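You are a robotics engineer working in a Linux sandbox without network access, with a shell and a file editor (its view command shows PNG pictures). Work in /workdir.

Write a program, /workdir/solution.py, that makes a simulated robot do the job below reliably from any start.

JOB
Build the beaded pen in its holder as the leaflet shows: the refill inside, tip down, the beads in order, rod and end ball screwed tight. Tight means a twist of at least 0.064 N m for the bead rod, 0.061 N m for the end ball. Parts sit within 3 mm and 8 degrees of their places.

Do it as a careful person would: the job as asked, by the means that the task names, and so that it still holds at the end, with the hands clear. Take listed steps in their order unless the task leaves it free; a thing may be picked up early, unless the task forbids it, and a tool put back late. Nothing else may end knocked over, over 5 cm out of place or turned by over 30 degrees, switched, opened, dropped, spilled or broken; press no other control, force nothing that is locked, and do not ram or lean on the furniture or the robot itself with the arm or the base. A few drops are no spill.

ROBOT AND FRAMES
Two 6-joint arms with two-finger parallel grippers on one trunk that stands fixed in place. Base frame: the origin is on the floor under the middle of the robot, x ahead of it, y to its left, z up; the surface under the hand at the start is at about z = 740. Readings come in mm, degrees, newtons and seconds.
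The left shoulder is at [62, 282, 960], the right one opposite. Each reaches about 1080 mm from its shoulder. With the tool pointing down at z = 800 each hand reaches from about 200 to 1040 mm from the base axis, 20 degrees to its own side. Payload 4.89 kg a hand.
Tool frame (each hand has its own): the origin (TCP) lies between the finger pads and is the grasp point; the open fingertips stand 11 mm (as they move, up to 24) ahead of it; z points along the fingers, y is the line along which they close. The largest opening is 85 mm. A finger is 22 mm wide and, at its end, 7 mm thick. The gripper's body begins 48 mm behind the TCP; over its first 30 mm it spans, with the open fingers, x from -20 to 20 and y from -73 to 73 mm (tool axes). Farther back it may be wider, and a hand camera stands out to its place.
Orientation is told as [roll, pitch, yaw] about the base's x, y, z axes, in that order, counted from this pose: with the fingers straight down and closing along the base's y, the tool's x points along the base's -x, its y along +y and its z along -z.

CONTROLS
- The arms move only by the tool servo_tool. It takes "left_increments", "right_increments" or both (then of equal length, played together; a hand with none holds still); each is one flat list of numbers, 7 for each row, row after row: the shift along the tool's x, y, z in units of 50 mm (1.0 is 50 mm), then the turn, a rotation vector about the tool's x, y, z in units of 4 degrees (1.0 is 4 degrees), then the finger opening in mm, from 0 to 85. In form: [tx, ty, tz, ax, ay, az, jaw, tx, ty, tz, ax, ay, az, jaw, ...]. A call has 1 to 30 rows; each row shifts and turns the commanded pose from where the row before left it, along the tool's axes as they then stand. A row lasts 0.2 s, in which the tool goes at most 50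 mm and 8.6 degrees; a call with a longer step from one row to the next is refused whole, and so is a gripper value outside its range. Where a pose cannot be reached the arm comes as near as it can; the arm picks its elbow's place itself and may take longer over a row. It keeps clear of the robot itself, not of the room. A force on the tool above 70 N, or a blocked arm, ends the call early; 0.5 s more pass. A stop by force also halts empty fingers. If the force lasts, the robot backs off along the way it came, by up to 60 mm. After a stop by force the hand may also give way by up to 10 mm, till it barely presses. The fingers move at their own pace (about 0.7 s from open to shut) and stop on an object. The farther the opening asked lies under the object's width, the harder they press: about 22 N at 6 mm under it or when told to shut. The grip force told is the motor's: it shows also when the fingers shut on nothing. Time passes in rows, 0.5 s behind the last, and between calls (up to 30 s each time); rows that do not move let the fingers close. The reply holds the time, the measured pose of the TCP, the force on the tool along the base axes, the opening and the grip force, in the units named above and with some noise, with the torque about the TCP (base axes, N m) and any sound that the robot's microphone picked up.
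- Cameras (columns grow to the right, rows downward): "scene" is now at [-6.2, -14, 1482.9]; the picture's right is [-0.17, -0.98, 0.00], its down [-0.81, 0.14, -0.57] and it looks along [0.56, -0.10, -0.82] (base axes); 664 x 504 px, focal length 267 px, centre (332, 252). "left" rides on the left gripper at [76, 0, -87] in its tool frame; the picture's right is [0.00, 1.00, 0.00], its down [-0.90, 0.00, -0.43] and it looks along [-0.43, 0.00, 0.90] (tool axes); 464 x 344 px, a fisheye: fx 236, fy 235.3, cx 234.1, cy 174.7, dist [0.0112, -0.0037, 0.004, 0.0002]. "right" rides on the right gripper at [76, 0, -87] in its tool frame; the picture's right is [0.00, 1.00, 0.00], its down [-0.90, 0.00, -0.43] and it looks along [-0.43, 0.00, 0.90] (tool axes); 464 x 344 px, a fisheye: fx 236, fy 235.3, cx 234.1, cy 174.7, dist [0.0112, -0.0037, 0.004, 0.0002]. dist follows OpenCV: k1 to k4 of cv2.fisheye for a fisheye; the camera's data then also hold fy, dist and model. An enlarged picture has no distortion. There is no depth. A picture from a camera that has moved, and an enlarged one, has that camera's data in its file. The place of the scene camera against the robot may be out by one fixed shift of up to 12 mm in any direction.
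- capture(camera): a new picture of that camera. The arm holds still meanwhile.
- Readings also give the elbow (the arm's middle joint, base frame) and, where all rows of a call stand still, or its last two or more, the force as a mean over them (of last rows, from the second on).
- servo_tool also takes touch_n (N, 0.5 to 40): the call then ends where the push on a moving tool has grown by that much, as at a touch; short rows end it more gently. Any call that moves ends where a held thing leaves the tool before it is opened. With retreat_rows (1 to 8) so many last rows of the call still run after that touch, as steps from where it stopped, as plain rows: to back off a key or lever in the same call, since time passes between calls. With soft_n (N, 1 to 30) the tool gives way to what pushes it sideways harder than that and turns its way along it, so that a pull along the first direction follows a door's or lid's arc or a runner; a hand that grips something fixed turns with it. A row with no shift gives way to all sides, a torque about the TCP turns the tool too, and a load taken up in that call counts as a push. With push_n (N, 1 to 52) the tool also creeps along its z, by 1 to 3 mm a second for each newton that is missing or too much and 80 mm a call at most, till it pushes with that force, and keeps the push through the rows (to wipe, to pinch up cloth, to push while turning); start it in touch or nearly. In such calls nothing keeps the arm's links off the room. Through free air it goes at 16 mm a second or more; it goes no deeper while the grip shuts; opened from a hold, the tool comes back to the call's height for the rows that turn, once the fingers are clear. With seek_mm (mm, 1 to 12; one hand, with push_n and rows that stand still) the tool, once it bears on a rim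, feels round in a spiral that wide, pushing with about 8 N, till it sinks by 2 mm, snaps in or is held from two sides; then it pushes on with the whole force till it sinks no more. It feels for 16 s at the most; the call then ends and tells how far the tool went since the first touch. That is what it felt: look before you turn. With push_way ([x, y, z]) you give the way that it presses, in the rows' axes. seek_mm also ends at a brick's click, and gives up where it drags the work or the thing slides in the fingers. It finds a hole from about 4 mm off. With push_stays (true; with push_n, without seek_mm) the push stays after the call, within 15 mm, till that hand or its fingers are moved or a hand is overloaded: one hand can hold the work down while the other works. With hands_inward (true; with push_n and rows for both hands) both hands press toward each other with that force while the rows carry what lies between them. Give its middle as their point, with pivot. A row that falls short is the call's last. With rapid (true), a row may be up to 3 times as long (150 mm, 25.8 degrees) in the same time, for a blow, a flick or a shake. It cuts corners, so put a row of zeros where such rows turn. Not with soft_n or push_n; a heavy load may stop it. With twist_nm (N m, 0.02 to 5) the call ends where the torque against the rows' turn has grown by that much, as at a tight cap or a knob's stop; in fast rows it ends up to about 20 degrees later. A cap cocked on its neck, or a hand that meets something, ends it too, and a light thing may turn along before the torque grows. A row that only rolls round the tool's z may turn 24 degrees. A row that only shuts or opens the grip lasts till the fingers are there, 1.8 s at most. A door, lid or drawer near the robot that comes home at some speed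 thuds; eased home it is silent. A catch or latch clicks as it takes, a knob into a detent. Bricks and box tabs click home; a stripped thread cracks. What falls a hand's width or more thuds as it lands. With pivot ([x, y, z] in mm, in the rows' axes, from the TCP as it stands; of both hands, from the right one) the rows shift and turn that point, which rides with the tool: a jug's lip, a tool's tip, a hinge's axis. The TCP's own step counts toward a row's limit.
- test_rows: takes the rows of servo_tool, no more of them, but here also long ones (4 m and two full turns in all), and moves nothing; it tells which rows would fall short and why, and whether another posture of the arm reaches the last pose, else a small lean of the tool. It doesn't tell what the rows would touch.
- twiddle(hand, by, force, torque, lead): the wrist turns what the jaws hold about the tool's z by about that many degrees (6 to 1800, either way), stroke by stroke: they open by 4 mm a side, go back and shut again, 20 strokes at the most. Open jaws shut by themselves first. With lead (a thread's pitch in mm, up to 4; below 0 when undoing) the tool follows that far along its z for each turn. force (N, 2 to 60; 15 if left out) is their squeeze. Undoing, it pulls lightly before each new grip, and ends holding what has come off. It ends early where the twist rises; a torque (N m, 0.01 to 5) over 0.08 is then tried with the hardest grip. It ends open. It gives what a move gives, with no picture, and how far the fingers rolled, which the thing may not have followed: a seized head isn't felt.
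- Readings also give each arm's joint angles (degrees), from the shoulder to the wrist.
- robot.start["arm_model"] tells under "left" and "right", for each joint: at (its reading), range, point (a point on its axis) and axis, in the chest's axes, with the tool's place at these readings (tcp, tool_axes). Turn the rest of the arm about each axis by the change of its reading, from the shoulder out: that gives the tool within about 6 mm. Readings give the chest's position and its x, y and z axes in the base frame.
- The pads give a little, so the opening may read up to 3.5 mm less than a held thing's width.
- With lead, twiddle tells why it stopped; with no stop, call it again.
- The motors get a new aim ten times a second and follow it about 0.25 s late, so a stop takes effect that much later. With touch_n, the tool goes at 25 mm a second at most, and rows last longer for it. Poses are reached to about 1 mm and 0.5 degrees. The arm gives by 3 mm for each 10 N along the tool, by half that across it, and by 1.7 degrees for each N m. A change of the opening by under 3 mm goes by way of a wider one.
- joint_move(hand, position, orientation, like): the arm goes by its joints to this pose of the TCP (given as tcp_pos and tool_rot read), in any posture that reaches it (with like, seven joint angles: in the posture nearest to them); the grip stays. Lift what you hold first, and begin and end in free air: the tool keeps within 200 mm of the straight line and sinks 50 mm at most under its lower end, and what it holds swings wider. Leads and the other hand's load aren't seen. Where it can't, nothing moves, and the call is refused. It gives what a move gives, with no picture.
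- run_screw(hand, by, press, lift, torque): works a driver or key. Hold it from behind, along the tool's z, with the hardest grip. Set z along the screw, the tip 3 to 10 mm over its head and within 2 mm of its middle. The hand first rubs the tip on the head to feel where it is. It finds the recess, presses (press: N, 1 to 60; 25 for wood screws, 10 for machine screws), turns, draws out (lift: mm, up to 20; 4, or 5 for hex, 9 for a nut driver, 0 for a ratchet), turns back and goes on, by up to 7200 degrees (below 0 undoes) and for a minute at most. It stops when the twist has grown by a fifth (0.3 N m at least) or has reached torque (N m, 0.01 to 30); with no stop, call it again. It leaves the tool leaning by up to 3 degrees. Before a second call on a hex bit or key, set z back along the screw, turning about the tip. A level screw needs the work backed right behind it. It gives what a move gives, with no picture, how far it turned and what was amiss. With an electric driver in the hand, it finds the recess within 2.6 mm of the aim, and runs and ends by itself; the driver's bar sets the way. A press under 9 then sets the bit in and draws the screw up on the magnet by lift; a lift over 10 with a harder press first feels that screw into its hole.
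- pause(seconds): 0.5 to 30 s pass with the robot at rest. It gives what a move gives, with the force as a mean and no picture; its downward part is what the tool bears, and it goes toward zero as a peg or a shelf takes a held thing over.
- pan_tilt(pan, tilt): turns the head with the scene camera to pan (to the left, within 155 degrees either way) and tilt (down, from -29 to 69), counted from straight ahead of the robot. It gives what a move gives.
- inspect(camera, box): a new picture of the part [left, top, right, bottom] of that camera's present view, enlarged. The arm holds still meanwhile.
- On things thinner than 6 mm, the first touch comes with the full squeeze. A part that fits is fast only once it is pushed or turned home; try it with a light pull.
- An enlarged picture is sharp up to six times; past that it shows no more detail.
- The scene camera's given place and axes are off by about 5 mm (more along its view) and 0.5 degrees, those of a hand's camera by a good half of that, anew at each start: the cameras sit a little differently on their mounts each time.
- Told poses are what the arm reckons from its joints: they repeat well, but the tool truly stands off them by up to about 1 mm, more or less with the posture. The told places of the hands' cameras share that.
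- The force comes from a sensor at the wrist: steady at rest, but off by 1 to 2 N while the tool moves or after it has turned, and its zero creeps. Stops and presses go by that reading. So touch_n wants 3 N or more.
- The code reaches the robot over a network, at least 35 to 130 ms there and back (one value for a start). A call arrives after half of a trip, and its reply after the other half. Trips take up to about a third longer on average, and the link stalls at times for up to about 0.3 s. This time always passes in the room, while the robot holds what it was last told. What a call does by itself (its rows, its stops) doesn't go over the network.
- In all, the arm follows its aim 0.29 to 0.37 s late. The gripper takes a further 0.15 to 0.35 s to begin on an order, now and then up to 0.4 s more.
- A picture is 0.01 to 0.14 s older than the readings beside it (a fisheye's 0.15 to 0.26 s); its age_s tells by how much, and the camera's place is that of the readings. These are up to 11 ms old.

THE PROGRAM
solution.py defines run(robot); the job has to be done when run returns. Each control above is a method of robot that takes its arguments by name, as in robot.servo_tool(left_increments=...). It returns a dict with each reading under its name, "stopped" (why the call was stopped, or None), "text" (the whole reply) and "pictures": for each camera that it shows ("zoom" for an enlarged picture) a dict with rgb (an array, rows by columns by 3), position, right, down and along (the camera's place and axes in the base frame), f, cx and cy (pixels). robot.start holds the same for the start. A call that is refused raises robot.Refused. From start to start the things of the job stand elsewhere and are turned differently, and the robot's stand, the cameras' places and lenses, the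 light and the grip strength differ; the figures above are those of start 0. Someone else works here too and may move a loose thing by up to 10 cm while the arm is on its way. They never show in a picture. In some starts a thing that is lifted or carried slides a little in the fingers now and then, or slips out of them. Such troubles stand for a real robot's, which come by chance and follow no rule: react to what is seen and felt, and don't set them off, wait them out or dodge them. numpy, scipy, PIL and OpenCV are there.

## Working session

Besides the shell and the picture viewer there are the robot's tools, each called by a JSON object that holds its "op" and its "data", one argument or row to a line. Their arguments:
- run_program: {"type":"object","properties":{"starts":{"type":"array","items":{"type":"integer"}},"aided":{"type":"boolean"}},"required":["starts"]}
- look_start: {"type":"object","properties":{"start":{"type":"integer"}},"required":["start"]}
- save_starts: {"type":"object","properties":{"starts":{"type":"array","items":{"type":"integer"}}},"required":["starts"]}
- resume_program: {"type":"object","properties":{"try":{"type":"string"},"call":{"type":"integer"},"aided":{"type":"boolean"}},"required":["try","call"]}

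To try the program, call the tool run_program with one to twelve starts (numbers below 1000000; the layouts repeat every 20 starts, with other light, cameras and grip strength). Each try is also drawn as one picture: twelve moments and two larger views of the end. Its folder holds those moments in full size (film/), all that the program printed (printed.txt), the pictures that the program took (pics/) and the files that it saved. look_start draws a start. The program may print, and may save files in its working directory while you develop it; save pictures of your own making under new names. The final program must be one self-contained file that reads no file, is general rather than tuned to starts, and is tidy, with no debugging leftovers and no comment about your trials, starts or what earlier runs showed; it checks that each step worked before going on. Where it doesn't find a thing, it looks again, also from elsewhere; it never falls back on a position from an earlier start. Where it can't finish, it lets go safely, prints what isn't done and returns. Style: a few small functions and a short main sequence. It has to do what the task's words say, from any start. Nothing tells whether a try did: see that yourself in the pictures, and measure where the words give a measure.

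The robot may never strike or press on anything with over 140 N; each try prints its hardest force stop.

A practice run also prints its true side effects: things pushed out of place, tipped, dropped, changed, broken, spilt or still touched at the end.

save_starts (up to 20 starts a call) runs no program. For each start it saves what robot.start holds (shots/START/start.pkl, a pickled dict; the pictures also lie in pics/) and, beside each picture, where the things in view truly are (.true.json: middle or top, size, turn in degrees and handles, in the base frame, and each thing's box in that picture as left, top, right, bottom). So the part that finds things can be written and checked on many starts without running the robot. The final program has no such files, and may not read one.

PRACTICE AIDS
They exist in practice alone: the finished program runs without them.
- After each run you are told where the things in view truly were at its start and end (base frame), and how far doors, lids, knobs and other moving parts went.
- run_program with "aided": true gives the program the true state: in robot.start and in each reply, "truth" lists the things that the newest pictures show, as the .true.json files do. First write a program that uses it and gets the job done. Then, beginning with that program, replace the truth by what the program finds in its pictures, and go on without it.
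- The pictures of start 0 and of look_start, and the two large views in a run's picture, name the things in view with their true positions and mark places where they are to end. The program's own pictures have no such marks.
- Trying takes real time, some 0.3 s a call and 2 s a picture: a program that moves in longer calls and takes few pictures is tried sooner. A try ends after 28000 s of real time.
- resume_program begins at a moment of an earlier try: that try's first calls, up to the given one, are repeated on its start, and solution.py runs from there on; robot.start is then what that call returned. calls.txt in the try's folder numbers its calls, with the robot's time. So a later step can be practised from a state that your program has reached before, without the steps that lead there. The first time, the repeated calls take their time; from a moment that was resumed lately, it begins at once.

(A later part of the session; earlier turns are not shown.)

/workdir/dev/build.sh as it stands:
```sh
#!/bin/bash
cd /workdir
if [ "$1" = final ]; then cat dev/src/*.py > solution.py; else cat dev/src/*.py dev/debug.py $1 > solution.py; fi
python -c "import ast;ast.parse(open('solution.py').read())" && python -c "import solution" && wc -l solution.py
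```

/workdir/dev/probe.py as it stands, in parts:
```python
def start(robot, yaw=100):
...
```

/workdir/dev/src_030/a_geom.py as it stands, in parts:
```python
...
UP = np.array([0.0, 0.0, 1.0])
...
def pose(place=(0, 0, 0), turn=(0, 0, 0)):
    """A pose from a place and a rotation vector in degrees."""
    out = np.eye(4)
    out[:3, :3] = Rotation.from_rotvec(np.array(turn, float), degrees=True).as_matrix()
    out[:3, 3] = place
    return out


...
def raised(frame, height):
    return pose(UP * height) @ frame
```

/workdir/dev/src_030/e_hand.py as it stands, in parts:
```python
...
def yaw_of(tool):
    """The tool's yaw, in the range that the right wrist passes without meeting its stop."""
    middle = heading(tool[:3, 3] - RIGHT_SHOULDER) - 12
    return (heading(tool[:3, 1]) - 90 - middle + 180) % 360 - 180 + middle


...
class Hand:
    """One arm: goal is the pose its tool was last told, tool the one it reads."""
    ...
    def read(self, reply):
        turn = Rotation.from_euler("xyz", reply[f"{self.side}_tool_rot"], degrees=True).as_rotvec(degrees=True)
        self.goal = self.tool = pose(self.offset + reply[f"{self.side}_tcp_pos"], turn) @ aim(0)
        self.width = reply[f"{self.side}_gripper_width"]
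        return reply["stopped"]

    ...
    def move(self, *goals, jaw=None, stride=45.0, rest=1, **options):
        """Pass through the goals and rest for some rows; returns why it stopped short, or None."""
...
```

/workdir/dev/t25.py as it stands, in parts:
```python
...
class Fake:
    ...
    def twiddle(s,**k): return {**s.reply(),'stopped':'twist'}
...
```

```bash
cd /workdir && cat dev/src/g_steps.py && cat dev/probe.py && cat dev/torque.py
```

```text
# ---------------------------------------------------------------- finding a part

def trace(bench, views, part, ray):
    """The pose of a long part on a line of sight, however it lies, from its sides and colours."""
    heights, bands = np.arange(1.5, part.length, 3), BANDS[part.shape]
    coloured = {(view, colour): cv2.GaussianBlur(np.float32(unlike(tints(view.rgb) - bench.map.wood, [colour]) < 0.2), (0, 0), 4)
                for view, (colour, _, _) in product(views, bands)}

    def axes(x):
        marks = at_height(ray, np.interp(x[:, 2:3], [-1, 1], [bench.table, ray[0][2] + 40])) + x[:, :3] * (10, 10, 0)
        return marks[:, None] + unit(x[:, None, 3:]) * (heights - part.mark)[:, None]

    def score(x):
        points = axes(x)
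        total = (points[..., 2].min(1) - bench.table).clip(max=0)
        for view in views:
            side = unit(np.cross(x[:, None, 3:], view.eye - points)) * part.shape.radius(heights)[:, None]
            total += sum(view.edge_along(points + way * side, 3.0).clip(-0.2, 0.7).mean(1) for way in (-1, 1))
            shares = [view.sample(coloured[view, colour], points[:, (low < heights) & (heights < high)]).mean(1)
                      for colour, low, high in bands]
            total += np.log(np.add(shares, 0.2)).mean(0)
        return total

    first, second = axes(climb(score, np.ones(6), 30000, 25)[None])[0, :2]
    return pin(swing(UP, second - first), UP * heights[0], first)


def fit_standing(bench, part, ray):
    """Views of a long part that stands in the rack, its pose and the share of it found."""
    guess, six = pose(ray[0] - UP * part.mark), part.shape is BARREL
    views = list(islice(bench.views(apply(guess, UP * part.length * 0.6), radius=50, near=110), 2))
    return views, *best_fit(views, replace(part.shape, middle=part.mark), spun(guess) if six else [guess],
                            (8, 8, 2, 4, 4, 12 * six), floor=bench.table + 37 * (part.shape is not ROD))


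def fit_fallen(bench, part, ray):
    """The same for a long part that may lie any way."""
    views = list(islice(bench.views(at_height(ray, (bench.table + ray[0][2]) / 2), radius=100, near=110), 2))
    guess = trace(bench, views, part, ray)
    views += islice(bench.views(*apply(guess, np.linspace(0, UP * part.length, 5)), radius=55, near=110), 2)
    shape = replace(part.shape, middle=part.length / 2)
    fits = [best_fit(views, shape, spun(g), (3, 3, 6, 5, 5, 12), axes=guess) for g in (guess, flipped(guess, 44))]
    return views, *max(fits, key=lambda fit: locate(views, replace(shape, lines=[]), fit[0], np.zeros(6))[1])      # by its ends


def fit_bead(bench, part, ray):
    """The same for a short part. One that fits a round bead better is not it."""
    looks, spot, shape = bench.views(ray[0], radius=30), ray[0], part.shape
    views, globe = list(islice(looks, 2)), replace(shape if shape.balls else ROUND, rings=[])
    frame, match = locate(views, globe, pose(spot - UP * globe.middle), (8, 8, 10, 0, 0, 0))
    if not shape.balls:
        rival, (frame, match) = match, locate(views, shape, pose(spot - UP * shape.middle), (8, 8, 10, 4, 4, 0))
        if rival < 0.75 and match < 0.7:
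            guesses = [pin(pose(turn=UP * turn) @ pose(turn=(0, lean, 0)), UP * shape.middle, spot)
                       for lean, turn in product((30, 60, 90), range(0, 360, 40))]
            leaning, share = locate(views, shape, best_fit(views, shape, guesses, (8, 8, 10, 18, 18, 18))[0], (1, 1, 1, 8, 8, 8))
            frame, match = (leaning, share) if share > match + 0.08 else (frame, match)
        return views, frame, match * (match > rival)
    if match > FOUND and bench.shows(views, apply(frame, UP * part.mark), part) and (shape is ROUND or frame[2, 3] < bench.table + 11):
        while (hole := bore(views, frame, shape))[1] < 0.55 and len(views) < 5:
            views.append(next(looks))
        if hole[1] > 0.25 or shape is ROUND:
            frame, _ = locate(views, shape, hole[0], (0.4, 0.4, 0.4, 5, 5, 5))
    return views, frame, match


def find(bench, part, afresh):
    """The part's pose: from the last survey, or from a new one and with more places tried."""
    if afresh:
        survey(bench)
    rays = sightings(bench, part)[:5 if afresh else 3]
    rays[2:2] = [(apply(bench.pen, UP * (mouth(bench)[2] + part.mark - 4)), UP)] * afresh      # caught on the pen
    rays[:0] = [(bench.laid.pop(part), UP)] if part in bench.laid else []
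    for ray in rays:
        for fit in [fit_standing, fit_fallen][:1 + afresh] if part.long else [fit_bead]:
            with suppress(Trouble):
                views, frame, match = fit(bench, part, ray)
                if match > FOUND - 0.08 * part.long and bench.shows(views, apply(frame, UP * part.mark), part):
                    sunk = max(bench.table - p[2] + r * norm(frame[:2, 2]) for p, r in part.slices(frame))
                    return raised(frame, max(sunk, 0))
        bench.missed[part].append(ray[0])
    raise Trouble("it is not to be seen")


# ---------------------------------------------------------------- picking it up and putting it down

def upright(part, held):
    """The part's pose in the hand; one with two like ends is taken the way up that suits."""
    return flipped(held, part.hold) if not part.long and not part.screwed and held[2, 2] > 0.4 * held[0, 2] else held


def lean_of(part, held):
    """How far the hand must lean to set the held part on the pen; None if that grip does not serve."""
    x, y, z = held[:3, 2]
    lean = np.degrees(np.arctan2(x, -z))
    return lean if part in STEPS and abs(y) < 0.2 and -56 < lean < 95 else None


def grips(bench, part, frame, slack):
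    """Ways to grip the part, each with a cost. Those that only serve to move it cost the most."""
    hexagonal = part.shape is BARREL and frame[2, 2] > 0.9
    first = heading(frame[:3, 1] if hexagonal else frame[:3, 2])
    for yaw, pitch in product(first + np.arange(0, 360, 60 if hexagonal else 10), PITCHES):
        tool = aim(yaw, pitch)
        held = upright(part, inv(tool) @ frame)
        lean, askew = lean_of(part, held), abs(held[1, 2])
        if part.shape.balls or (askew > 0.99 if part.width == part.length else askew < slack):
            cost = abs((yaw - bench.facing + 180) % 360 - 180) / 200 + abs(pitch) / 40
            cost += askew * 6 * (lean is not None or part.long)
            cost += 25 if lean is None else abs(lean) / 25 * part.screwed + (lean / 38) ** 2 + 2 * (lean < -25)
            for aside, past in product((0, -3.5, 3.5, -7, 7), (7.4, 5.9, 4.4, 2.9, 1.9)):
                yield (cost + aside ** 2 / (100 if part.long and frame[2, 2] < 0.5 else 25) + (7.4 - past) ** 2 / 12,
                       pin(tool, (aside, 0, fingertip(part.width) - past), apply(frame, UP * part.hold)))


def approach(bench, part, frame):
    """Bring the open fingers over the part; returns the grip, and the part as it will be held.

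    Where there is no room for the usual grip, it is gripped at another height, by its ends or askew.
    """
    spot, tried = apply(frame, UP * part.hold), bench.grips[part]
    peg = [b for b in bench.things.get("pegs", []) if norm(b[:2] - spot[:2]) < 12]
    blocks = [b for b in bench.blocks(part.name) if b not in peg]
    holds = [part] + [replace(part, hold=z, width=2 * part.shape.radius(z)) for z in (45, 19) if part.long]
    ways = [(way, 0.2, 8) for way in holds] + [(way, 0.65, 28) for way in holds if part.long]
    ways += [(replace(part, width=part.length, hold=part.length / 2), 0.2, 8)] * (part.shape is not ROD)
    for way, slack, spare in ways:
        jaw = min(way.width + spare, 85)
        wider = [b for b in bench.things[part.name] if b[6] > way.width / 2 + 3 and part.long]
        options = [(cost + 5 * sum(alike(tool, other) for other in tried), tool) for cost, tool in grips(bench, way, frame, slack)]
        with suppress(Trouble):
            tried.append(bench.go(roomiest(options, blocks + wider, gripper(jaw), 8), jaw, above=35))
            return tried[-1], way
    raise Trouble("there is no room to grip it")


def pick(bench, part, frame):
    """Grip the part and lift it; returns whether it can go on the pen in that grip."""
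    note_part(bench, part, frame)
    hand, (grip, way) = bench.hand, approach(bench, part, frame)
    spot = apply(frame, UP * way.hold)
    now, match = locate([hand.look(spot, 25)], part.shape, frame, (1.5, 1.5, 0, 0, 0, 0), floor=spot[2] - 25)
    if match < 0.3:
        raise Trouble("it is no longer where it was")
    hand.reach(pose(now[:3, 3] - frame[:3, 3]) @ grip, touch_n=5)
    hand.reach(jaw=0, rest=3)
    if not way.width - 4 < hand.width < way.width + 2.5:
        raise Trouble("the fingers missed it")
    held = upright(part, inv(hand.tool) @ now)
    axis, middle = held[:3, 2], apply(held, UP * way.hold) * (1, 0, 1)
    if not part.shape.balls and abs(axis[1]) < 0.8:                  # the flat pads straighten it
        held = swing(axis, axis * (1, 0, 1)) @ held
    bench.held = pin(held, UP * way.hold, middle)
    del bench.things[part.name]
    bench.map.erase(apply(frame, UP * part.mark))
    hand.reach(raised(hand.goal, 45 if part.long else 25), stride=15, rest=0)
    return lean_of(way, bench.held) is not None


def held_points(bench, part):
    """Points on the outside of the held part, as low as it may slide, in the tool's frame."""
    sunk = pose(-bench.hand.tool[2, :3] * SLIDE * part.long) @ bench.held
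    return [p + r * np.vstack([np.eye(3), -np.eye(3)]) for p, r in part.slices(sunk)]


def free_place(bench, part):
    """Where to lay a part. The ball would roll hole up on the table, so it goes on a hole of the rack."""
    if part.shape is BALL and bench.rack is not None:
        return apply(bench.rack, 35 * UP)
    centre = bench.holder[:3, 3]
    places = apply(pose(centre, UP * bench.facing), list(product(range(-140, 61, 20), range(-200, 201, 20), [0])))
    return max(places, key=lambda p: min(clearance(bench.blocks("table"), p[None] - 100 * UP), 90) - norm(p - centre) / 20)


def put_down(bench, part, source):
    """Stand the held part where it stood, or else lay it down, turned for a better grip."""
    hand, held, options = bench.hand, bench.held, []
    if part.long and source[2, 2] > 0.95:
        goals = [source @ inv(held)]
    else:
        place = free_place(bench, part)
        for turn, pitch in product(range(-150, 151, 30), PITCHES):
            tool = pin(aim(bench.facing + turn, pitch), apply(held, UP * part.length / 2), place + UP * part.radius)
            drop = max(place[2] + 2 - apply(tool, gripper(part.width))[:, 2].min(), 0)
            amiss = abs(angle((tool @ held)[:3, 2], UP) - (90 if part.long else 60 * part.screwed))
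            options.append((amiss / 10 + drop / 3 + abs(pitch) / 60 + abs(turn) / 200, raised(tool, drop)))
        goals = roomiest(options, bench.blocks("table"), gripper(part.width), 20)
    hand.move(bench.go(goals, 0, above=45, load=held_points(bench, part)), touch_n=4)
    bench.laid[part] = apply(hand.tool @ held, UP * part.mark)


def let_go(bench):
    """Open the fingers and lift them clear."""
    hand, bench.held = bench.hand, None
    hand.move(jaw=hand.jaw or min(hand.width + 10, 85), rest=3)
    hand.move(raised(hand.goal, 30), stride=15, rest=0)


# ---------------------------------------------------------------- putting it on the pen

def mouth(bench):
    """The shape that takes the next part, the height of its foot and the height of its top."""
    base = bench.built[0 if len(bench.built) < 3 else 2] if bench.built else None
    return (base.shape, base.seat, base.seat + base.length) if base else (POST, 0, POST.middle)


def lean_pen(bench, point):
    """The pen has play in its socket: lean its axis so that it passes through the point."""
    pivot = apply(bench.holder, UP * 30)
    bench.pen = pin(swing(UP, point - pivot) @ bench.holder, UP * 30, pivot)


def measure_mouth(bench, views):
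    """Refine the pen's lean from the outline of what takes the next part."""
    shape, foot, top = mouth(bench)
    shape = replace(upon(shape, foot, [(p.shape, p.seat) for p in bench.built]), middle=top - foot)
    frame, match = locate(views, shape, bench.pen @ pose(UP * foot), (1.6, 1.6, 0.3, 0, 0, 0), floor=bench.table + top - 30)
    if match > 0.5:
        lean_pen(bench, apply(frame, UP * shape.middle))


def measure_held(bench, part):
    """Measure the part's pose in the hand, for it may have slid; returns the picture."""
    hand, guess = bench.hand, bench.hand.tool @ bench.held
    view = hand.look(apply(guess, UP * (part.length / 2 - 6)), 48 if part.long else 24)
    shape, roll = replace(part.shape, middle=part.hold), 12 if part.shape is ROUND else 2
    frame, match = locate([view], shape, guess, (3, 0.8, 3, roll, 10, roll), axes=hand.tool)
    if match < 0.6:
        slid = [raised(turned, -13 * n) for n, turned in product(range(1 + 2 * part.long), spun(guess))]
        wider = best_fit([view], shape, slid, (8, 3, 8, 10, 30, roll), axes=hand.tool)
        frame, match = max((frame, match), wider, key=lambda fit: fit[1] - 0.12 * (fit is wider))
    if match < 0.42 or not hand.holding:
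        raise Trouble("it does not show in the fingers")
    bench.held = inv(hand.tool) @ frame
    return view


def over_pen(bench, part, height, yaw):
    """The tool's pose that holds the part on the pen's axis with its foot at that height."""
    spin = yaw - yaw_of(bench.pen @ pose(UP * height) @ inv(bench.held))
    if part.shape is BARREL:
        spin = round(spin / 60) * 60
    return bench.pen @ pose(UP * height, UP * spin) @ inv(bench.held)


def overlap(bench):
    """How far the held part reaches past the top of what takes it."""
    return mouth(bench)[2] - (inv(bench.pen) @ bench.hand.tool @ bench.held)[2, 3]


def rock(bench):
    """Press lightly while circling and rocking, so that the barrel's corners find the socket's."""
    hand, socket = bench.hand, bench.holder @ pose(UP * POST.middle)
    sways = [pose(0.7 * np.array([np.cos(n), np.sin(n), 0]), UP * 6 * np.sin(n * np.pi / 7)) for n in range(28)]
    hand.move(*[socket @ sway @ inv(socket) @ hand.goal for sway in sways], hand.goal,
              push_n=5, push_way=[float(v) for v in -hand.goal[2, :3]])


def insert(bench, part):
    """Carry the part to the pen, line it up and lower it until it is well engaged."""
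    hand, top = bench.hand, mouth(bench)[2]
    lowest = max(part.seat - 2, top - 57) if part.long or part.screwed else max(part.seat + 4, top - 58)
    options = [(abs(turn - 50 * part.screwed) / 100, over_pen(bench, part, lowest, bench.facing + turn))
               for turn in range(-180, 180, 20)]
    yaw = yaw_of(bench.go(roomiest(options, bench.blocks("pen", "holder"), gripper(part.width), 40), 0,
                          above=bench.tall + 17 + SLIDE * part.long - lowest, load=held_points(bench, part)))
    if part.long:
        measure_held(bench, part)
        hand.reach(over_pen(bench, part, bench.tall + 17, yaw), stride=15, rest=2)
    for nudge in ((0, 0), (0, 0), (1.2, 0), (-1.2, 0), (0, 1), (0, -1), (2.4, 0), (-2.4, 0)):
        view = measure_held(bench, part)
        if bench.built:
            measure_mouth(bench, [view])
        shift = pose(apply(aim(yaw), (*nudge, 0)))
        hand.reach(shift @ over_pen(bench, part, bench.tall + 4, yaw))
        hand.move(shift @ over_pen(bench, part, lowest, yaw), touch_n=4)
        if part.shape is BARREL and 10 < overlap(bench) < part.enter:
            rock(bench)
        if overlap(bench) > part.enter:
            return
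        hand.reach(over_pen(bench, part, bench.tall + 17, yaw), stride=15, rest=2)
    raise Trouble("it does not go on")


def catch_thread(bench):
    """Give the held part a first turn on its thread, so that it stays when it is let go."""
    hand = bench.hand
    if angle(hand.tool[:3, 2], -UP) < 15:
        turns = [bench.pen @ pose(-UP * a / 300, -UP * a) @ inv(bench.pen) for a in range(7, 155, 7)]
        hand.move(*[turn @ hand.goal for turn in turns])


def put_on(bench, part, afresh):
    """Fetch the part and set it on the pen; if that cannot be done in this grip, put it down."""
    source = find(bench, part, afresh)
    with suppress(Trouble):
        if pick(bench, part, source):
            insert(bench, part)
            return catch_thread(bench) if part.screwed else None
    if bench.held is not None and bench.hand.holding:
        put_down(bench, part, source)


def on_pen(bench, part):
    """Look at the pen; returns how far above its seat the part is (endless if it is not on it)."""
    shape = upon(part.shape, part.seat, [(p.shape, p.seat) for p in bench.built])
    bench.built.append(part)
    try:
        middle = apply(bench.pen, UP * (bench.tall + max(part.seat, bench.tall - 75)) / 2)
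        views = list(islice(bench.views(middle, radius=45), 2))
        frame, match = locate(views, shape, bench.pen @ pose(UP * (part.seat + 1)), (5, 5, 5, 2, 2, 0), floor=bench.table + 56)
        if match < 0.5 or not bench.shows(views, apply(frame, UP * part.mark), part):
            return np.inf
        lean_pen(bench, apply(frame, UP * (part.length if part.long else part.hold)))
        if not part.screwed:
            measure_mouth(bench, views)
        return frame[2, 3] - bench.table - part.seat
    finally:
        bench.built.pop()


def tighten(bench, part):
    """Grip the part on its axis and turn it; returns whether the twist rose."""
    hand = bench.hand
    level = part.seat + (20 if part.shape is ROD else 3) + FINGERTIP
    grip = bench.pen @ pose(UP * level) @ inv(pose(turn=turn_of(bench.holder))) @ aim(bench.facing + 60)
    bench.go([grip], 22, above=part.seat + part.length + 45 - level)
    hand.reach(grip, touch_n=5)
    for _ in range(4):
        if stopped := hand.read(bench.robot.twiddle(hand="right", by=1800, force=20, torque=0.1,
                                                    lead=1.0 if part.shape is ROD else 0.5)):
            return "twist" in stopped
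    return False


def add(bench, part):
    """Put one part on the pen, and try again for as long as it is not seen in its place."""
    rise = np.inf
    for attempt in range(ATTEMPTS):
        tight = not part.screwed
        with suppress(Trouble):
            if part.screwed and rise < 6:
                tight = tighten(bench, part)
            else:
                put_on(bench, part, afresh=attempt > 0)
        let_go(bench)
        with suppress(Trouble):
            rise = on_pen(bench, part)
            if tight and abs(rise) < (1.5 if part.screwed else 2.2):
                return bench.built.append(part)
    raise Trouble(f"the {part.name} could not be put in its place")


def run(robot):
    bench = Bench(robot)
    try:
        set_up(bench)
        for part in STEPS:
            add(bench, part)
    except (Trouble, robot.Refused) as trouble:
        print("Not done:", ", ".join(part.name for part in STEPS[len(bench.built):]), "-", trouble)
    bench.hand.move(raised(bench.hand.goal, max(1050 - bench.hand.goal[2, 3], 0)))

def start(robot, yaw=100):
    global hand, P, grip, angles, tq, turn
    robot.start.setdefault('pictures', {}); robot.start['pictures']['right'] = robot.capture(camera='right')['pictures']['right']
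    hand = Hand(robot, 'right'); P = _print
    def angles():
        t = {x['name']: x for c in ('right',) for x in robot.capture(camera=c)['truth']}
        return [t[k]['yaw'] if k in t else None for k in ('end ball', 'bead rod', 'pen barrel')]
    tq = lambda n=2: np.mean([robot.pause(seconds=0.5)['right_ft_torque'][2] for _ in range(n)])
    def turn(a, rows=1, **k):
        goal = pose(hand.goal[:3, 3], UP * a) @ pose(-hand.goal[:3, 3]) @ hand.goal
        r = robot.servo_tool(right_increments=[0, 0, 0, 0, 0, -a / 4 / rows, hand.jaw] * rows, **k)
        if not hand.read(r): hand.goal = goal
        return r
    P('start', angles())
    grip = pin(aim(yaw), (0, 0, 0), (599.0, 7.0, 926.3))
    hand.reach(raised(grip, 90), jaw=22); hand.reach(grip, touch_n=5, rest=3)

# ==== DEV: breakaway torque of the ball after a full run
_run3 = run
def run(robot):
    _run3(robot)
    bench = _S['bench']; hand, part = bench.hand, STEPS[-1]
    if len(bench.built) < 9: return
    level = part.seat + 3 + FINGERTIP
    grip = bench.pen @ pose(UP * level) @ inv(pose(turn=turn_of(bench.holder))) @ aim(bench.facing)
    bench.go([grip], 22, above=40); hand.reach(grip, touch_n=5, rest=3)
    tq = lambda: np.mean([robot.pause(seconds=1.0)['right_ft_torque'][2] for _ in range(2)])
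    base = tq(); hand.move(jaw=0, rest=5); out = [tq() - base]
    for n in range(22):
        hand.move(pose(hand.goal[:3, 3], UP * 1.5) @ pose(-hand.goal[:3, 3]) @ hand.goal, rest=3); out.append(tq() - base)
    hand.move(jaw=22, rest=5); out.append(tq() - base)
    for n in range(1): hand.move(raised(hand.goal, 80))
    _print('ball torque', np.round(np.array(out) * 100).astype(int).tolist())
```

```bash
cd /workdir && ls runs | tail -8 && sed -n 305,325p runs/030_start40/calls.txt | cut -c1-260 && cat dev/x.py | tail -30 && cat dev/src/e_hand.py
```

```text
030_start46
030_start48
030_start49
030_start53
030_start57
031_start40
032_start40
033_start40
305 506.0 s servo_tool
306 506.1 s inspect
307 506.4 s test_rows
308 511.6 s servo_tool
309 513.7 s servo_tool
310 579.9 s twiddle
311 614.5 s twiddle
312 615.9 s servo_tool
313 617.3 s servo_tool
314 617.4 s test_rows
315 619.5 s servo_tool
316 619.6 s inspect
317 619.8 s test_rows
318 623.5 s servo_tool
319 623.6 s inspect
320 625.2 s servo_tool
321 625.3 s test_rows
322 629.1 s servo_tool
323 632.0 s servo_tool
324 633.6 s pause
325 635.2 s pause

def start(robot, yaw=100):
    global hand, P, grip, angles, tq, turn
    robot.start.setdefault('pictures', {}); robot.start['pictures']['right'] = robot.capture(camera='right')['pictures']['right']
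    hand = Hand(robot, 'right'); P = _print
    def angles():
        t = {x['name']: x for c in ('right',) for x in robot.capture(camera=c)['truth']}
        return [t[k]['yaw'] if k in t else None for k in ('end ball', 'bead rod', 'pen barrel')]
    tq = lambda n=2: np.mean([robot.pause(seconds=0.5)['right_ft_torque'][2] for _ in range(n)])
    def turn(a, rows=1, **k):
        goal = pose(hand.goal[:3, 3], UP * a) @ pose(-hand.goal[:3, 3]) @ hand.goal
        r = robot.servo_tool(right_increments=[0, 0, 0, 0, 0, -a / 4 / rows, hand.jaw] * rows, **k)
        if not hand.read(r): hand.goal = goal
        return r
    P('start', angles())
    grip = pin(aim(yaw), (0, 0, 0), (599.0, 7.0, 926.3))
    hand.reach(raised(grip, 90), jaw=22); hand.reach(grip, touch_n=5, rest=3)
def run(robot):
    start(robot, 60)
    base = tq(4); hand.move(jaw=0, rest=5); P('shut', round(tq(4) - base, 3), hand.width, angles())
    for a in [-3] * 8 + [3] * 22:
        r = turn(a); P('%.1f %.2f %.2f' % (yaw_of(hand.tool), r['right_ft_torque'][2] - base, tq() - base), r['right_finger_force'], angles())
    hand.move(jaw=22, rest=5); P('open', round(tq(4) - base, 3)); hand.move(raised(hand.goal, 80))

# ---------------------------------------------------------------- the arm

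def yaw_of(tool):
    """The tool's yaw, in the range that the right wrist passes without meeting its stop."""
    middle = heading(tool[:3, 3] - RIGHT_SHOULDER) - 12
    return (heading(tool[:3, 1]) - 90 - middle + 180) % 360 - 180 + middle


def path(start, goal, stride=45.0):
    """Poses from start to goal, each a row's length from the last; start itself is left out."""
    spin = yaw_of(goal) - yaw_of(start)
    rest = turn_of(inv(start) @ pose(turn=-UP * spin) @ goal)
    shift = goal[:3, 3] - start[:3, 3]
    count = 1 + int(max(norm(shift) / stride, (abs(spin) + norm(rest)) / 8))
    return [pin(pose(turn=UP * spin * t) @ start @ pose(turn=rest * t), (0, 0, 0), start[:3, 3] + shift * t)
            for t in np.arange(1, count + 1) / count]


class Hand:
    """One arm: goal is the pose its tool was last told, tool the one it reads."""

    def __init__(self, robot, side):
        self.robot, self.side, self.jaw, self.fix = robot, side, 85.0, np.eye(4)
        self.offset = np.zeros(3)         # from the tool's readings to where its camera puts it
        self.read(robot.start)
        self.lens = robot.start["pictures"][side]
        self.mount = pin(inv(self.tool) @ camera_of(self.lens), (0, 0, 0), LENS)

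    def read(self, reply):
        turn = Rotation.from_euler("xyz", reply[f"{self.side}_tool_rot"], degrees=True).as_rotvec(degrees=True)
        self.goal = self.tool = pose(self.offset + reply[f"{self.side}_tcp_pos"], turn) @ aim(0)
        self.width = reply[f"{self.side}_gripper_width"]
        return reply["stopped"]

    @property
    def holding(self):
        return self.jaw == 0 and self.width > 1.2

    def rows(self, poses):
        steps = [inv(a) @ b for a, b in zip([self.goal] + poses, poses)]
        return {f"{self.side}_increments": [float(v) for s in steps for v in (*s[:3, 3] / 50, *turn_of(s) / 4, self.jaw)]}

    def way(self, goals, stride=45.0):
        """The poses, a row apart, that lead from the present one through the goals."""
        poses = [self.goal]
        for goal in goals:
            poses += path(poses[-1], goal, stride)
        return poses

    def can(self, *goals):
        """Whether the arm can pass through the goals."""
        poses = self.way(goals)
        return "short" not in self.robot.test_rows(**self.rows(poses[:0:-1 - len(poses) // 30][::-1]))["text"]

    def move(self, *goals, jaw=None, stride=45.0, rest=1, **options):
        """Pass through the goals and rest for some rows; returns why it stopped short, or None."""
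        self.jaw = self.jaw if jaw is None else jaw
        poses = self.way(goals, stride)
        poses = poses[1:] + poses[-1:] * rest
        for n in range(0, len(poses), 30):
            rows = poses[n:n + 30]
            if stopped := self.read(self.robot.servo_tool(**self.rows(rows), **options)):
                return stopped
            miss = inv(self.tool) @ rows[-1]
            if norm(miss[:3, 3]) > 4 or norm(turn_of(miss)) > 3:
                return "the arm fell short"
            if norm(miss[:3, 3]) < 0.8 and norm(turn_of(miss)) < 0.4:
                self.goal = rows[-1]
            elif poses[n + 30:]:
                return self.move(*poses[n + 30:], rest=0, **options)
        return None

    def reach(self, *goals, **options):
        """Like move, but it must arrive."""
        if stopped := self.move(*goals, **options):
            raise Trouble(stopped)

    def look(self, point, radius):
        """An enlarged picture of what lies within the radius of a point."""
        x, y, z = seen = apply(inv(self.tool @ self.mount @ self.fix), point)
        off = np.arctan2(np.hypot(x, y), z)
        bent = off * (1 + np.dot(self.lens["dist"], off ** np.array([2, 4, 6, 8])))
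        middle = np.array([self.lens["cx"], self.lens["cy"]]) + self.lens["f"] * bent * unit(np.array([x, y]))
        half = int(np.clip(self.lens["f"] * radius / norm(seen), 38, 120))
        middle = middle.clip(half, np.array(self.lens["rgb"].shape[1::-1]) - half).astype(int)
        reply = self.robot.inspect(camera=self.side, box=[int(v) for v in (*middle - half, *middle + half)])
        picture = reply["pictures"]["zoom"]
        change = picture["position"] - apply(self.tool, LENS)
        self.offset, self.tool, self.goal = self.offset + change, pose(change) @ self.tool, pose(change) @ self.goal
        return View(picture, self.fix, self.tool, self.width)


def fingertip(jaw):
    """How far the fingertips stand ahead of the TCP at an opening."""
    return np.interp(jaw, [24, 40, 60, 85], [FINGERTIP, 23, 19, 11])


def gripper(jaw):
    """Points on the outside of the fingers, the gripper's body, the wrist and the camera."""
    points = []
    for z, side in product((FINGERTIP, 18, 11, 3, -5, -12, -20, -28, -36, -48, -63, -78), (-1, 1)):
        thick, wide = np.interp(z, [-48, -35, -20, -11, 11, 18], [60, 50, 24, 13, 13, 7]), 11 + 3 * (z < -11) + 6 * (z < -40)
        ys = np.linspace(jaw / 2 * (z > -40), min(jaw / 2 + thick, 73), 3 + int(thick / 7))
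        points += product(np.linspace(-wide, wide, 5), side * ys, [min(z, fingertip(jaw - 8))])
    for z, a in product((-78, -110, -142, -175, -210, -250, -290), np.radians(np.arange(0, 360, 15))):
        points.append(np.interp(z, [-210, -142], [60, 42]) * np.array([np.cos(a), np.sin(a), 0]) + UP * z)
    points += product(np.arange(40, 101, 12), np.arange(-24, 25, 12), (-72, -95, -120))
    return np.array(points)


def with_arm(tool, points):
    """The tool's points in the base frame, with points under the wrist joints that carry it."""
    wrist = apply(tool, -242 * UP)
    out = wrist - RIGHT_SHOULDER
    side = apply(pose(turn=UP * (heading(out) - np.degrees(np.arcsin(134 / max(norm(out[:2]), 134))))), (0, 1, 0))
    joint = wrist + 100 * unit(np.cross(side, tool[:3, 2]))
    return np.vstack([apply(tool, points), joint - np.arange(-60, 200, 30)[:, None] * side - 70 * UP])


# ---------------------------------------------------------------- what is in the way

def block(frame, top, size=(0, 0), radius=0.0):
    """An upright solid: a rectangle in the frame's xy, widened by a radius, up to a height."""
    return [*frame[:2, 3], *unit(frame[:2, 0]), size[0] / 2, size[1] / 2, radius, top]


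def gaps(blocks, points):
    """For each point and block, how far the point lies beside it and above it."""
    x, y, c, s, long, wide, radius, top = np.array(blocks).T
    dx, dy = points[:, :1] - x, points[:, 1:2] - y
    aside = np.hypot((abs(c * dx + s * dy) - long).clip(0), (abs(c * dy - s * dx) - wide).clip(0))
    return aside - radius - 1e-6, points[:, 2:] - top


def clearance(blocks, points):
    """How far the points keep from the blocks. Heights are known best, so they count fivefold."""
    aside, above = gaps(blocks, points)
    return np.maximum(aside, 5 * above).min()


def roomiest(options, blocks, points, wanted):
    """The poses of (cost, tool pose) options, best first once crowding is added to the cost."""
    queue = [(cost, n, False, tool) for n, (cost, tool) in enumerate(options)]
    heapify(queue)
    while queue:
        cost, n, judged, tool = heappop(queue)
        if judged:
            yield tool
        elif abs(yaw_of(tool) - heading(tool[:3, 3] - RIGHT_SHOULDER) + 12) < 165:
            room = clearance(blocks, with_arm(tool, points))
            if room > 0.5:
                heappush(queue, (cost + 6 * max(1 - room / wanted, 0) ** 2, n, True, tool))
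```

```bash
cd /workdir && cat > dev/x.py <<'EOF'

def run(robot):
    global hand
    robot.start.setdefault('pictures', {}); robot.start['pictures']['right'] = robot.capture(camera='right')['pictures']['right']
    hand = Hand(robot, 'right'); P = _print
    P(robot.start['text'][:900])
    def angles():
        t = {x['name']: x for x in robot.capture(camera='right')['truth']}
        return [t[k]['yaw'] if k in t else None for k in ('end ball', 'bead rod', 'pen barrel')]
    tq = lambda n=2: np.mean([robot.pause(seconds=0.5)['right_ft_torque'][2] for _ in range(n)])
    def turn(a, **k):
        goal = pose(hand.goal[:3, 3], UP * a) @ pose(-hand.goal[:3, 3]) @ hand.goal
        return hand.move(goal, **k)
    hand.jaw = 22
    P('start', yaw_of(hand.tool), hand.tool[:3, 3], angles())
    r = robot.twiddle(hand='right', by=180, force=20, torque=0.1, lead=0.5); hand.read(r)
    P(r['stopped'], r.get('fingers rolled'), yaw_of(hand.tool), hand.tool[:3, 3], angles())
    hand.move(jaw=22, rest=4)
    turn(40 - yaw_of(hand.tool), rest=3)
    for stroke in range(5):
        bases = []
        turn(-48, rest=3)
        for n in range(8):
            bases.append(tq()); turn(6, rest=2)
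        b0 = tq(3)
        hand.move(jaw=0, rest=5); P('shut %.3f' % (tq() - b0), hand.width, angles())
        top = 0
        for n in range(8):
            turn(-6, rest=2); t = tq() - bases[7 - n]; top = max(top, t)
            P('%.1f %.3f' % (yaw_of(hand.tool), t), angles())
        hand.move(jaw=22, rest=5); turn(48, rest=3)
        if top > 0.13: break
    hand.move(raised(hand.goal, 80))
EOF
dev/build.sh dev/x.py
```

```text
1323 solution.py
```

{"op": "resume_program", "data": {
  "try": "030_start40",
  "call": 310,
  "aided": true
}}

```text
start 40: the program ran to its end; ended at 903 s after 271 calls; force stops 0; side effects: none; picture: runs/034_start40/film.png
truly, at the start (base frame, mm): pen barrel middle [405.0, 130.0, 785.0], turned -55.0 degrees; ink refill middle [432.0, 93.0, 785.0], turned -55.0 degrees; pink bead middle [567.0, -33.0, 747.0], turned 28.0 degrees; gold spacer middle [557.0, -190.0, 757.0], turned -26.0 degrees; dotted bead middle [579.0, 131.0, 748.0], turned 146.0 degrees; gold spacer middle [664.0, -185.0, 757.0], turned -26.0 degrees; yellow bead middle [742.0, -17.0, 747.0], turned -17.0 degrees; bead rod middle [458.0, 54.0, 790.0], turned -55.0 degrees; end ball middle [600.0, -210.0, 760.0], turned -26.0 degrees; beaded pen leaflet middle [794.0, 142.0, 873.0], turned -48.0 degrees; purple bead middle [642.0, -230.0, 761.0], turned -26.0 degrees; pen parts rack middle [431.0, 93.0, 758.0], turned -55.0 degrees; green bead middle [579.0, -145.0, 761.0], turned -26.0 degrees; bead board middle [621.0, -165.0, 749.0], turned -26.0 degrees; green tape middle [823.0, -372.0, 749.0], turned -155.0 degrees
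truly, at the end (base frame, mm): pen barrel middle [600.0, 6.0, 787.0], turned -49.0 degrees; ink refill middle [600.0, 6.0, 800.0], turned -49.0 degrees; pink bead middle [601.0, 6.0, 853.0], turned 17.0 degrees; gold spacer middle [600.0, 6.0, 885.0], turned -63.0 degrees; dotted bead middle [600.0, 6.0, 874.0], turned 123.0 degrees; gold spacer middle [600.0, 6.0, 863.0], turned -45.0 degrees; yellow bead middle [600.0, 6.0, 895.0], turned -62.0 degrees; bead rod middle [600.0, 6.0, 864.0], turned -23.0 degrees; end ball middle [600.0, 6.0, 908.0], turned -98.0 degrees; green bead middle [579.0, -145.0, 761.0], turned -26.0 degrees; beaded pen leaflet middle [794.0, 142.0, 873.0], turned -48.0 degrees; bead board middle [621.0, -165.0, 749.0], turned -26.0 degrees; pen parts rack middle [431.0, 93.0, 758.0], turned -55.0 degrees; purple bead middle [642.0, -230.0, 761.0], turned -26.0 degrees
truly, parts that move: club box left front ear turns from 90 (shut) to 0 (open) degrees: -0 at the start, -0 to -0 on the way, -0 at the end
time_s: 579.9
left_tcp_pos: [110.6, 720.3, 1200.0]
left_tool_rot: [0.0, 0.0, 0.0]
left_force: [-0.5, 0.0, 0.1]
left_mean force: [-0.63, 0.05, 0.01]
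left_ft_torque: [-0.02, -0.08, -0.01]
left_gripper_width: 85.0
left_finger_force: 0.0
left_joint angles: [-106.6, -28.5, 0.0, 102.4, 73.9, 90.0, -106.6]
left_elbow: [124.9, 227.0, 1332.8]
right_tcp_pos: [598.6, 7.3, 927.9]
right_tool_rot: [0.3, -0.5, -118.8]
right_force: [1.5, 6.7, 1.0]
right_mean force: [1.33, 6.73, 0.72]
right_ft_torque: [-0.91, 0.26, -0.15]
right_gripper_width: 19.1
right_finger_force: 0.1
right_joint angles: [27.4, 30.6, 0.0, 82.8, 113.1, 90.5, 146.2]
right_elbow: [249.1, -313.9, 1326.1]
chest position: [-0.2, -0.0, 959.8]
chest axes: [[1.0, 0.0, 0.0], [0.0, 1.0, 0.0], [0.0, 0.0, 1.0]]
head pan, tilt: [-0.1, 51.5]
fingers rolled: 1120.0
strokes: 7
start -118.79738201542773 [598.6   7.3 927.9] [-177.0, -22.0, -48.0]
None 180.0 -118.79999999999995 [599.2   7.  927.5] [6.0, -23.0, -49.0]
shut -0.002 12.9 [6.0, -23.0, -49.0]
34.2 0.035 [0.0, -25.0, -51.0]
28.3 0.035 [-6.0, -25.0, -51.0]
22.3 0.050 [-12.0, -25.0, -51.0]
16.4 0.040 [-18.0, -25.0, -51.0]
10.1 0.030 [-24.0, -26.0, -51.0]
4.3 0.055 [-30.0, -26.0, -52.0]
-1.7 0.050 [-36.0, -26.0, -52.0]
-7.6 0.050 [-42.0, -26.0, -52.0]
shut 0.003 12.9 [-38.0, -22.0, -48.0]
34.2 0.060 [-42.0, -26.0, -51.0]
28.3 0.055 [-44.0, -26.0, -52.0]
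22.4 0.085 [-47.0, -26.0, -52.0]
16.5 0.085 [-53.0, -27.0, -52.0]
10.5 0.090 [-58.0, -27.0, -53.0]
4.5 0.095 [-61.0, -27.0, -53.0]
-1.4 0.100 [-64.0, -27.0, -53.0]
-7.7 0.100 [-67.0, -27.0, -53.0]
shut 0.020 12.5 [-64.0, -24.0, -50.0]
34.4 0.085 [-69.0, -27.0, -53.0]
28.5 0.095 [-73.0, -28.0, -53.0]
22.6 0.125 [-77.0, -28.0, -54.0]
16.6 0.110 [-81.0, -28.0, -54.0]
10.3 0.120 [-84.0, -28.0, -54.0]
4.5 0.105 [-86.0, -27.0, -53.0]
-1.6 0.075 [-86.0, -26.0, -52.0]
-7.5 0.065 [-86.0, -26.0, -52.0]
shut 0.000 12.9 [-82.0, -22.0, -48.0]
34.3 0.075 [-87.0, -27.0, -52.0]
28.3 0.085 [-88.0, -27.0, -53.0]
22.4 0.085 [-89.0, -27.0, -53.0]
16.3 0.095 [-91.0, -27.0, -53.0]
10.4 0.120 [-94.0, -28.0, -54.0]
4.4 0.130 [-98.0, -28.0, -54.0]
-1.5 0.155 [-101.0, -29.0, -54.0]
-7.6 0.135 [-104.0, -28.0, -54.0]
```

```bash
cd /workdir && grep -n twiddle runs/030_start40/calls.txt && cat > dev/x.py <<'EOF'

def run(robot):
    global hand
    robot.start.setdefault('pictures', {}); robot.start['pictures']['right'] = robot.capture(camera='right')['pictures']['right']
    hand = Hand(robot, 'right'); P = _print
    def angles():
        t = {x['name']: x for x in robot.capture(camera='right')['truth']}
        a = [t[k]['yaw'] if k in t else 999 for k in ('end ball', 'bead rod', 'pen barrel')]
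        return a[0] - a[1], a[1] - a[2]
    def tw(by, torque, force=20):
        r = robot.twiddle(hand='right', by=by, force=force, torque=torque, lead=0.5 if by > 0 else -0.5); hand.read(r)
        P(by, torque, force, '|', r['stopped'], '|', r.get('fingers rolled'), r.get('strokes'), r.get('heard'), 't', r['time_s'], angles())
    for torque in (0.16, 0.13, 0.1, 0.16, 0.2):
        tw(1800, torque)
        tw(-240, 0.3, 60)
    hand.move(raised(hand.goal, 80), jaw=22)
EOF
dev/build.sh dev/x.py
```

```text
128:128 245.8 s twiddle
310:310 579.9 s twiddle
311:311 614.5 s twiddle
1306 solution.py
```

{"op": "resume_program", "data": {
  "try": "030_start40",
  "call": 310,
  "aided": true
}}

```text
start 40: the program ran to its end; ended at 820 s after 22 calls; force stops 0; side effects: none; picture: runs/035_start40/film.png
truly, at the start (base frame, mm): pen barrel middle [405.0, 130.0, 785.0], turned -55.0 degrees; ink refill middle [432.0, 93.0, 785.0], turned -55.0 degrees; pink bead middle [567.0, -33.0, 747.0], turned 28.0 degrees; gold spacer middle [557.0, -190.0, 757.0], turned -26.0 degrees; dotted bead middle [579.0, 131.0, 748.0], turned 146.0 degrees; gold spacer middle [664.0, -185.0, 757.0], turned -26.0 degrees; yellow bead middle [742.0, -17.0, 747.0], turned -17.0 degrees; bead rod middle [458.0, 54.0, 790.0], turned -55.0 degrees; end ball middle [600.0, -210.0, 760.0], turned -26.0 degrees; beaded pen leaflet middle [794.0, 142.0, 873.0], turned -48.0 degrees; purple bead middle [642.0, -230.0, 761.0], turned -26.0 degrees; pen parts rack middle [431.0, 93.0, 758.0], turned -55.0 degrees; green bead middle [579.0, -145.0, 761.0], turned -26.0 degrees; bead board middle [621.0, -165.0, 749.0], turned -26.0 degrees; green tape middle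 [823.0, -372.0, 749.0], turned -155.0 degrees
truly, at the end (base frame, mm): pen barrel middle [600.0, 7.0, 788.0], turned -45.0 degrees; dotted bead middle [601.0, 8.0, 875.0], turned -27.0 degrees; yellow bead middle [601.0, 9.0, 895.0], turned 159.0 degrees; bead rod middle [601.0, 8.0, 865.0], turned 167.0 degrees; end ball middle [601.0, 9.0, 908.0], turned 115.0 degrees; beaded pen leaflet middle [794.0, 142.0, 873.0], turned -48.0 degrees; green bead middle [579.0, -145.0, 761.0], turned -26.0 degrees; bead board middle [621.0, -165.0, 749.0], turned -26.0 degrees; pen parts rack middle [431.0, 93.0, 758.0], turned -55.0 degrees; purple bead middle [642.0, -230.0, 761.0], turned -26.0 degrees
1800 0.16 20 | the twist at the wrist rose to the torque asked for | 215.0 4 None t 615.1 (-36.0, 26.0)
-240 0.3 60 | None | -240.0 3 None t 642.4 (325.0, -112.0)
1800 0.13 20 | the twist at the wrist rose to the torque asked for | 228.0 4 None t 669.9 (-48.0, 26.0)
-240 0.3 60 | None | -240.0 3 None t 698.0 (313.0, -113.0)
1800 0.1 20 | the twist at the wrist rose to the torque asked for | 216.0 4 None t 724.2 (-51.0, 25.0)
-240 0.3 60 | None | -240.0 3 None t 751.8 (310.0, -110.0)
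1800 0.16 20 | the twist at the wrist rose to the torque asked for | 242.0 4 None t 778.6 (-53.0, 26.0)
-240 0.3 60 | the grip shut on nothing | -188.0 3 None t 814.0 (832.0, 212.0)
1800 0.2 20 | the jaws are shut, and hold nothing | 0.0 0 None t 816.4 (832.0, 212.0)
-240 0.3 60 | the jaws are shut, and hold nothing | 0.0 0 None t 818.7 (832.0, 212.0)
```

```bash
cd /workdir && cat > dev/x.py <<'EOF'

def run(robot):
    global hand
    robot.start.setdefault('pictures', {}); robot.start['pictures']['right'] = robot.capture(camera='right')['pictures']['right']
    hand = Hand(robot, 'right'); P = _print
    def angles():
        t = {x['name']: x for x in robot.capture(camera='right')['truth']}
        a = [t[k]['yaw'] if k in t else 999 for k in ('end ball', 'bead rod', 'pen barrel')]
        return int((a[0] - a[1] + 180) % 360 - 180), int((a[1] - a[2] + 180) % 360 - 180)
    def tw(by, torque, force=20):
        r = robot.twiddle(hand='right', by=by, force=force, torque=torque, lead=0.5 if by > 0 else -0.5); hand.read(r)
        P(by, torque, force, '|', r['stopped'], '|', r.get('fingers rolled'), r.get('strokes'), r.get('heard'), 't', r['time_s'], angles())
    tq = lambda n=3: np.mean([robot.pause(seconds=0.5)['right_ft_torque'][2] for _ in range(n)])
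    def turn(a, **k):
        goal = pose(hand.goal[:3, 3], UP * a) @ pose(-hand.goal[:3, 3]) @ hand.goal
        return hand.move(goal, **k)
    tw(1800, 0.1); tw(60, 0.2); tw(20, 0.12)
    hand.move(jaw=22, rest=4); turn(-10 - yaw_of(hand.tool), rest=3)
    bases = []
    for n in range(17):
        bases.append(tq()); turn(3, rest=2)
    turn(-51, rest=3); hand.move(jaw=0, rest=5); P('shut %.3f' % (tq() - bases[0]), hand.width, angles())
    out = []
    for n in range(1, 17):
        turn(3, rest=2); out.append('%.3f %s' % (tq() - bases[n], angles()))
    P('undo', out); out = []
    for n in range(15, -4, -1):
        turn(-3, rest=2); out.append('%.3f %s' % (tq() - bases[max(n, 0)], angles()))
    P('redo', out)
    hand.move(jaw=22, rest=5)
    hand.move(raised(hand.goal, 80), jaw=22)
EOF
dev/build.sh dev/x.py
```

```text
1321 solution.py
```

{"op": "resume_program", "data": {
  "try": "030_start40",
  "call": 310,
  "aided": true
}}

```text
start 40: the program ran to its end; ended at 904 s after 260 calls; force stops 0; side effects: none; picture: runs/036_start40/film.png
truly, at the start (base frame, mm): pen barrel middle [405.0, 130.0, 785.0], turned -55.0 degrees; ink refill middle [432.0, 93.0, 785.0], turned -55.0 degrees; pink bead middle [567.0, -33.0, 747.0], turned 28.0 degrees; gold spacer middle [557.0, -190.0, 757.0], turned -26.0 degrees; dotted bead middle [579.0, 131.0, 748.0], turned 146.0 degrees; gold spacer middle [664.0, -185.0, 757.0], turned -26.0 degrees; yellow bead middle [742.0, -17.0, 747.0], turned -17.0 degrees; bead rod middle [458.0, 54.0, 790.0], turned -55.0 degrees; end ball middle [600.0, -210.0, 760.0], turned -26.0 degrees; beaded pen leaflet middle [794.0, 142.0, 873.0], turned -48.0 degrees; purple bead middle [642.0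, -230.0, 761.0], turned -26.0 degrees; pen parts rack middle [431.0, 93.0, 758.0], turned -55.0 degrees; green bead middle [579.0, -145.0, 761.0], turned -26.0 degrees; bead board middle [621.0, -165.0, 749.0], turned -26.0 degrees; green tape middle [823.0, -372.0, 749.0], turned -155.0 degrees
truly, at the end (base frame, mm): pen barrel middle [600.0, 6.0, 787.0], turned -49.0 degrees; dotted bead middle [600.0, 6.0, 874.0], turned 136.0 degrees; yellow bead middle [600.0, 6.0, 895.0], turned -41.0 degrees; bead rod middle [600.0, 6.0, 864.0], turned -23.0 degrees; end ball middle [600.0, 6.0, 908.0], turned -84.0 degrees; green bead middle [579.0, -145.0, 761.0], turned -26.0 degrees; beaded pen leaflet middle [794.0, 142.0, 873.0], turned -48.0 degrees; bead board middle [621.0, -165.0, 749.0], turned -26.0 degrees; pen parts rack middle [431.0, 93.0, 758.0], turned -55.0 degrees; purple bead middle [642.0, -230.0, 761.0], turned -26.0 degrees
1800 0.1 20 | the twist at the wrist rose to the torque asked for | 222.0 4 None t 614.7 (-15, 26)
60 0.2 20 | None | 60.0 2 None t 632.3 (-48, 26)
20 0.12 20 | the twist at the wrist rose to the torque asked for | 5.0 2 None t 645.2 (-49, 26)
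shut 0.020 12.9 (-49, 26)
undo ['-0.003 (-49, 26)', '-0.010 (-49, 26)', '0.007 (-49, 26)', '-0.023 (-48, 26)', '-0.037 (-46, 26)', '-0.033 (-44, 26)', '-0.037 (-42, 26)', '-0.037 (-39, 26)', '-0.037 (-37, 26)', '-0.030 (-34, 26)', '-0.027 (-32, 26)', '-0.043 (-29, 26)', '-0.030 (-27, 26)', '-0.030 (-25, 26)', '-0.037 (-22, 26)', '-0.033 (-19, 26)']
redo ['0.000 (-19, 26)', '-0.003 (-19, 26)', '0.003 (-19, 26)', '0.023 (-20, 27)', '0.053 (-21, 26)', '0.057 (-24, 26)', '0.077 (-27, 26)', '0.077 (-30, 26)', '0.070 (-33, 26)', '0.073 (-36, 26)', '0.090 (-38, 26)', '0.083 (-40, 25)', '0.070 (-43, 25)', '0.087 (-46, 26)', '0.090 (-49, 26)', '0.100 (-52, 26)', '0.100 (-55, 26)', '0.107 (-58, 26)', '0.093 (-60, 26)']
```

```bash
cd /workdir && cat > dev/x.py <<'EOF'

def run(robot):
    global hand
    robot.start.setdefault('pictures', {}); robot.start['pictures']['right'] = robot.capture(camera='right')['pictures']['right']
    hand = Hand(robot, 'right'); P = _print
    def angles():
        t = {x['name']: x for x in robot.capture(camera='right')['truth']}
        a = [t[k]['yaw'] if k in t else 999 for k in ('end ball', 'bead rod', 'pen barrel')]
        return int((a[0] - a[1] + 180) % 360 - 180), int((a[1] - a[2] + 180) % 360 - 180)
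    def tw(by, torque, force=20):
        r = robot.twiddle(hand='right', by=by, force=force, torque=torque, lead=0.5 if by > 0 else -0.5); hand.read(r)
        P(by, torque, force, '|', r['stopped'], '|', r.get('fingers rolled'), r.get('strokes'), r.get('heard'), 't', r['time_s'], angles())
        return r
    tw(1800, 0.1); tw(90, 0.2); tw(20, 0.12); tw(20, 0.14)
    for n in range(3): tw(90, 0.2)
    for n in range(4):
        if tw(90, 0.5, 60).get('heard'): break
    hand.move(raised(hand.goal, 80), jaw=22)
EOF
dev/build.sh dev/x.py
```

```text
1308 solution.py
```

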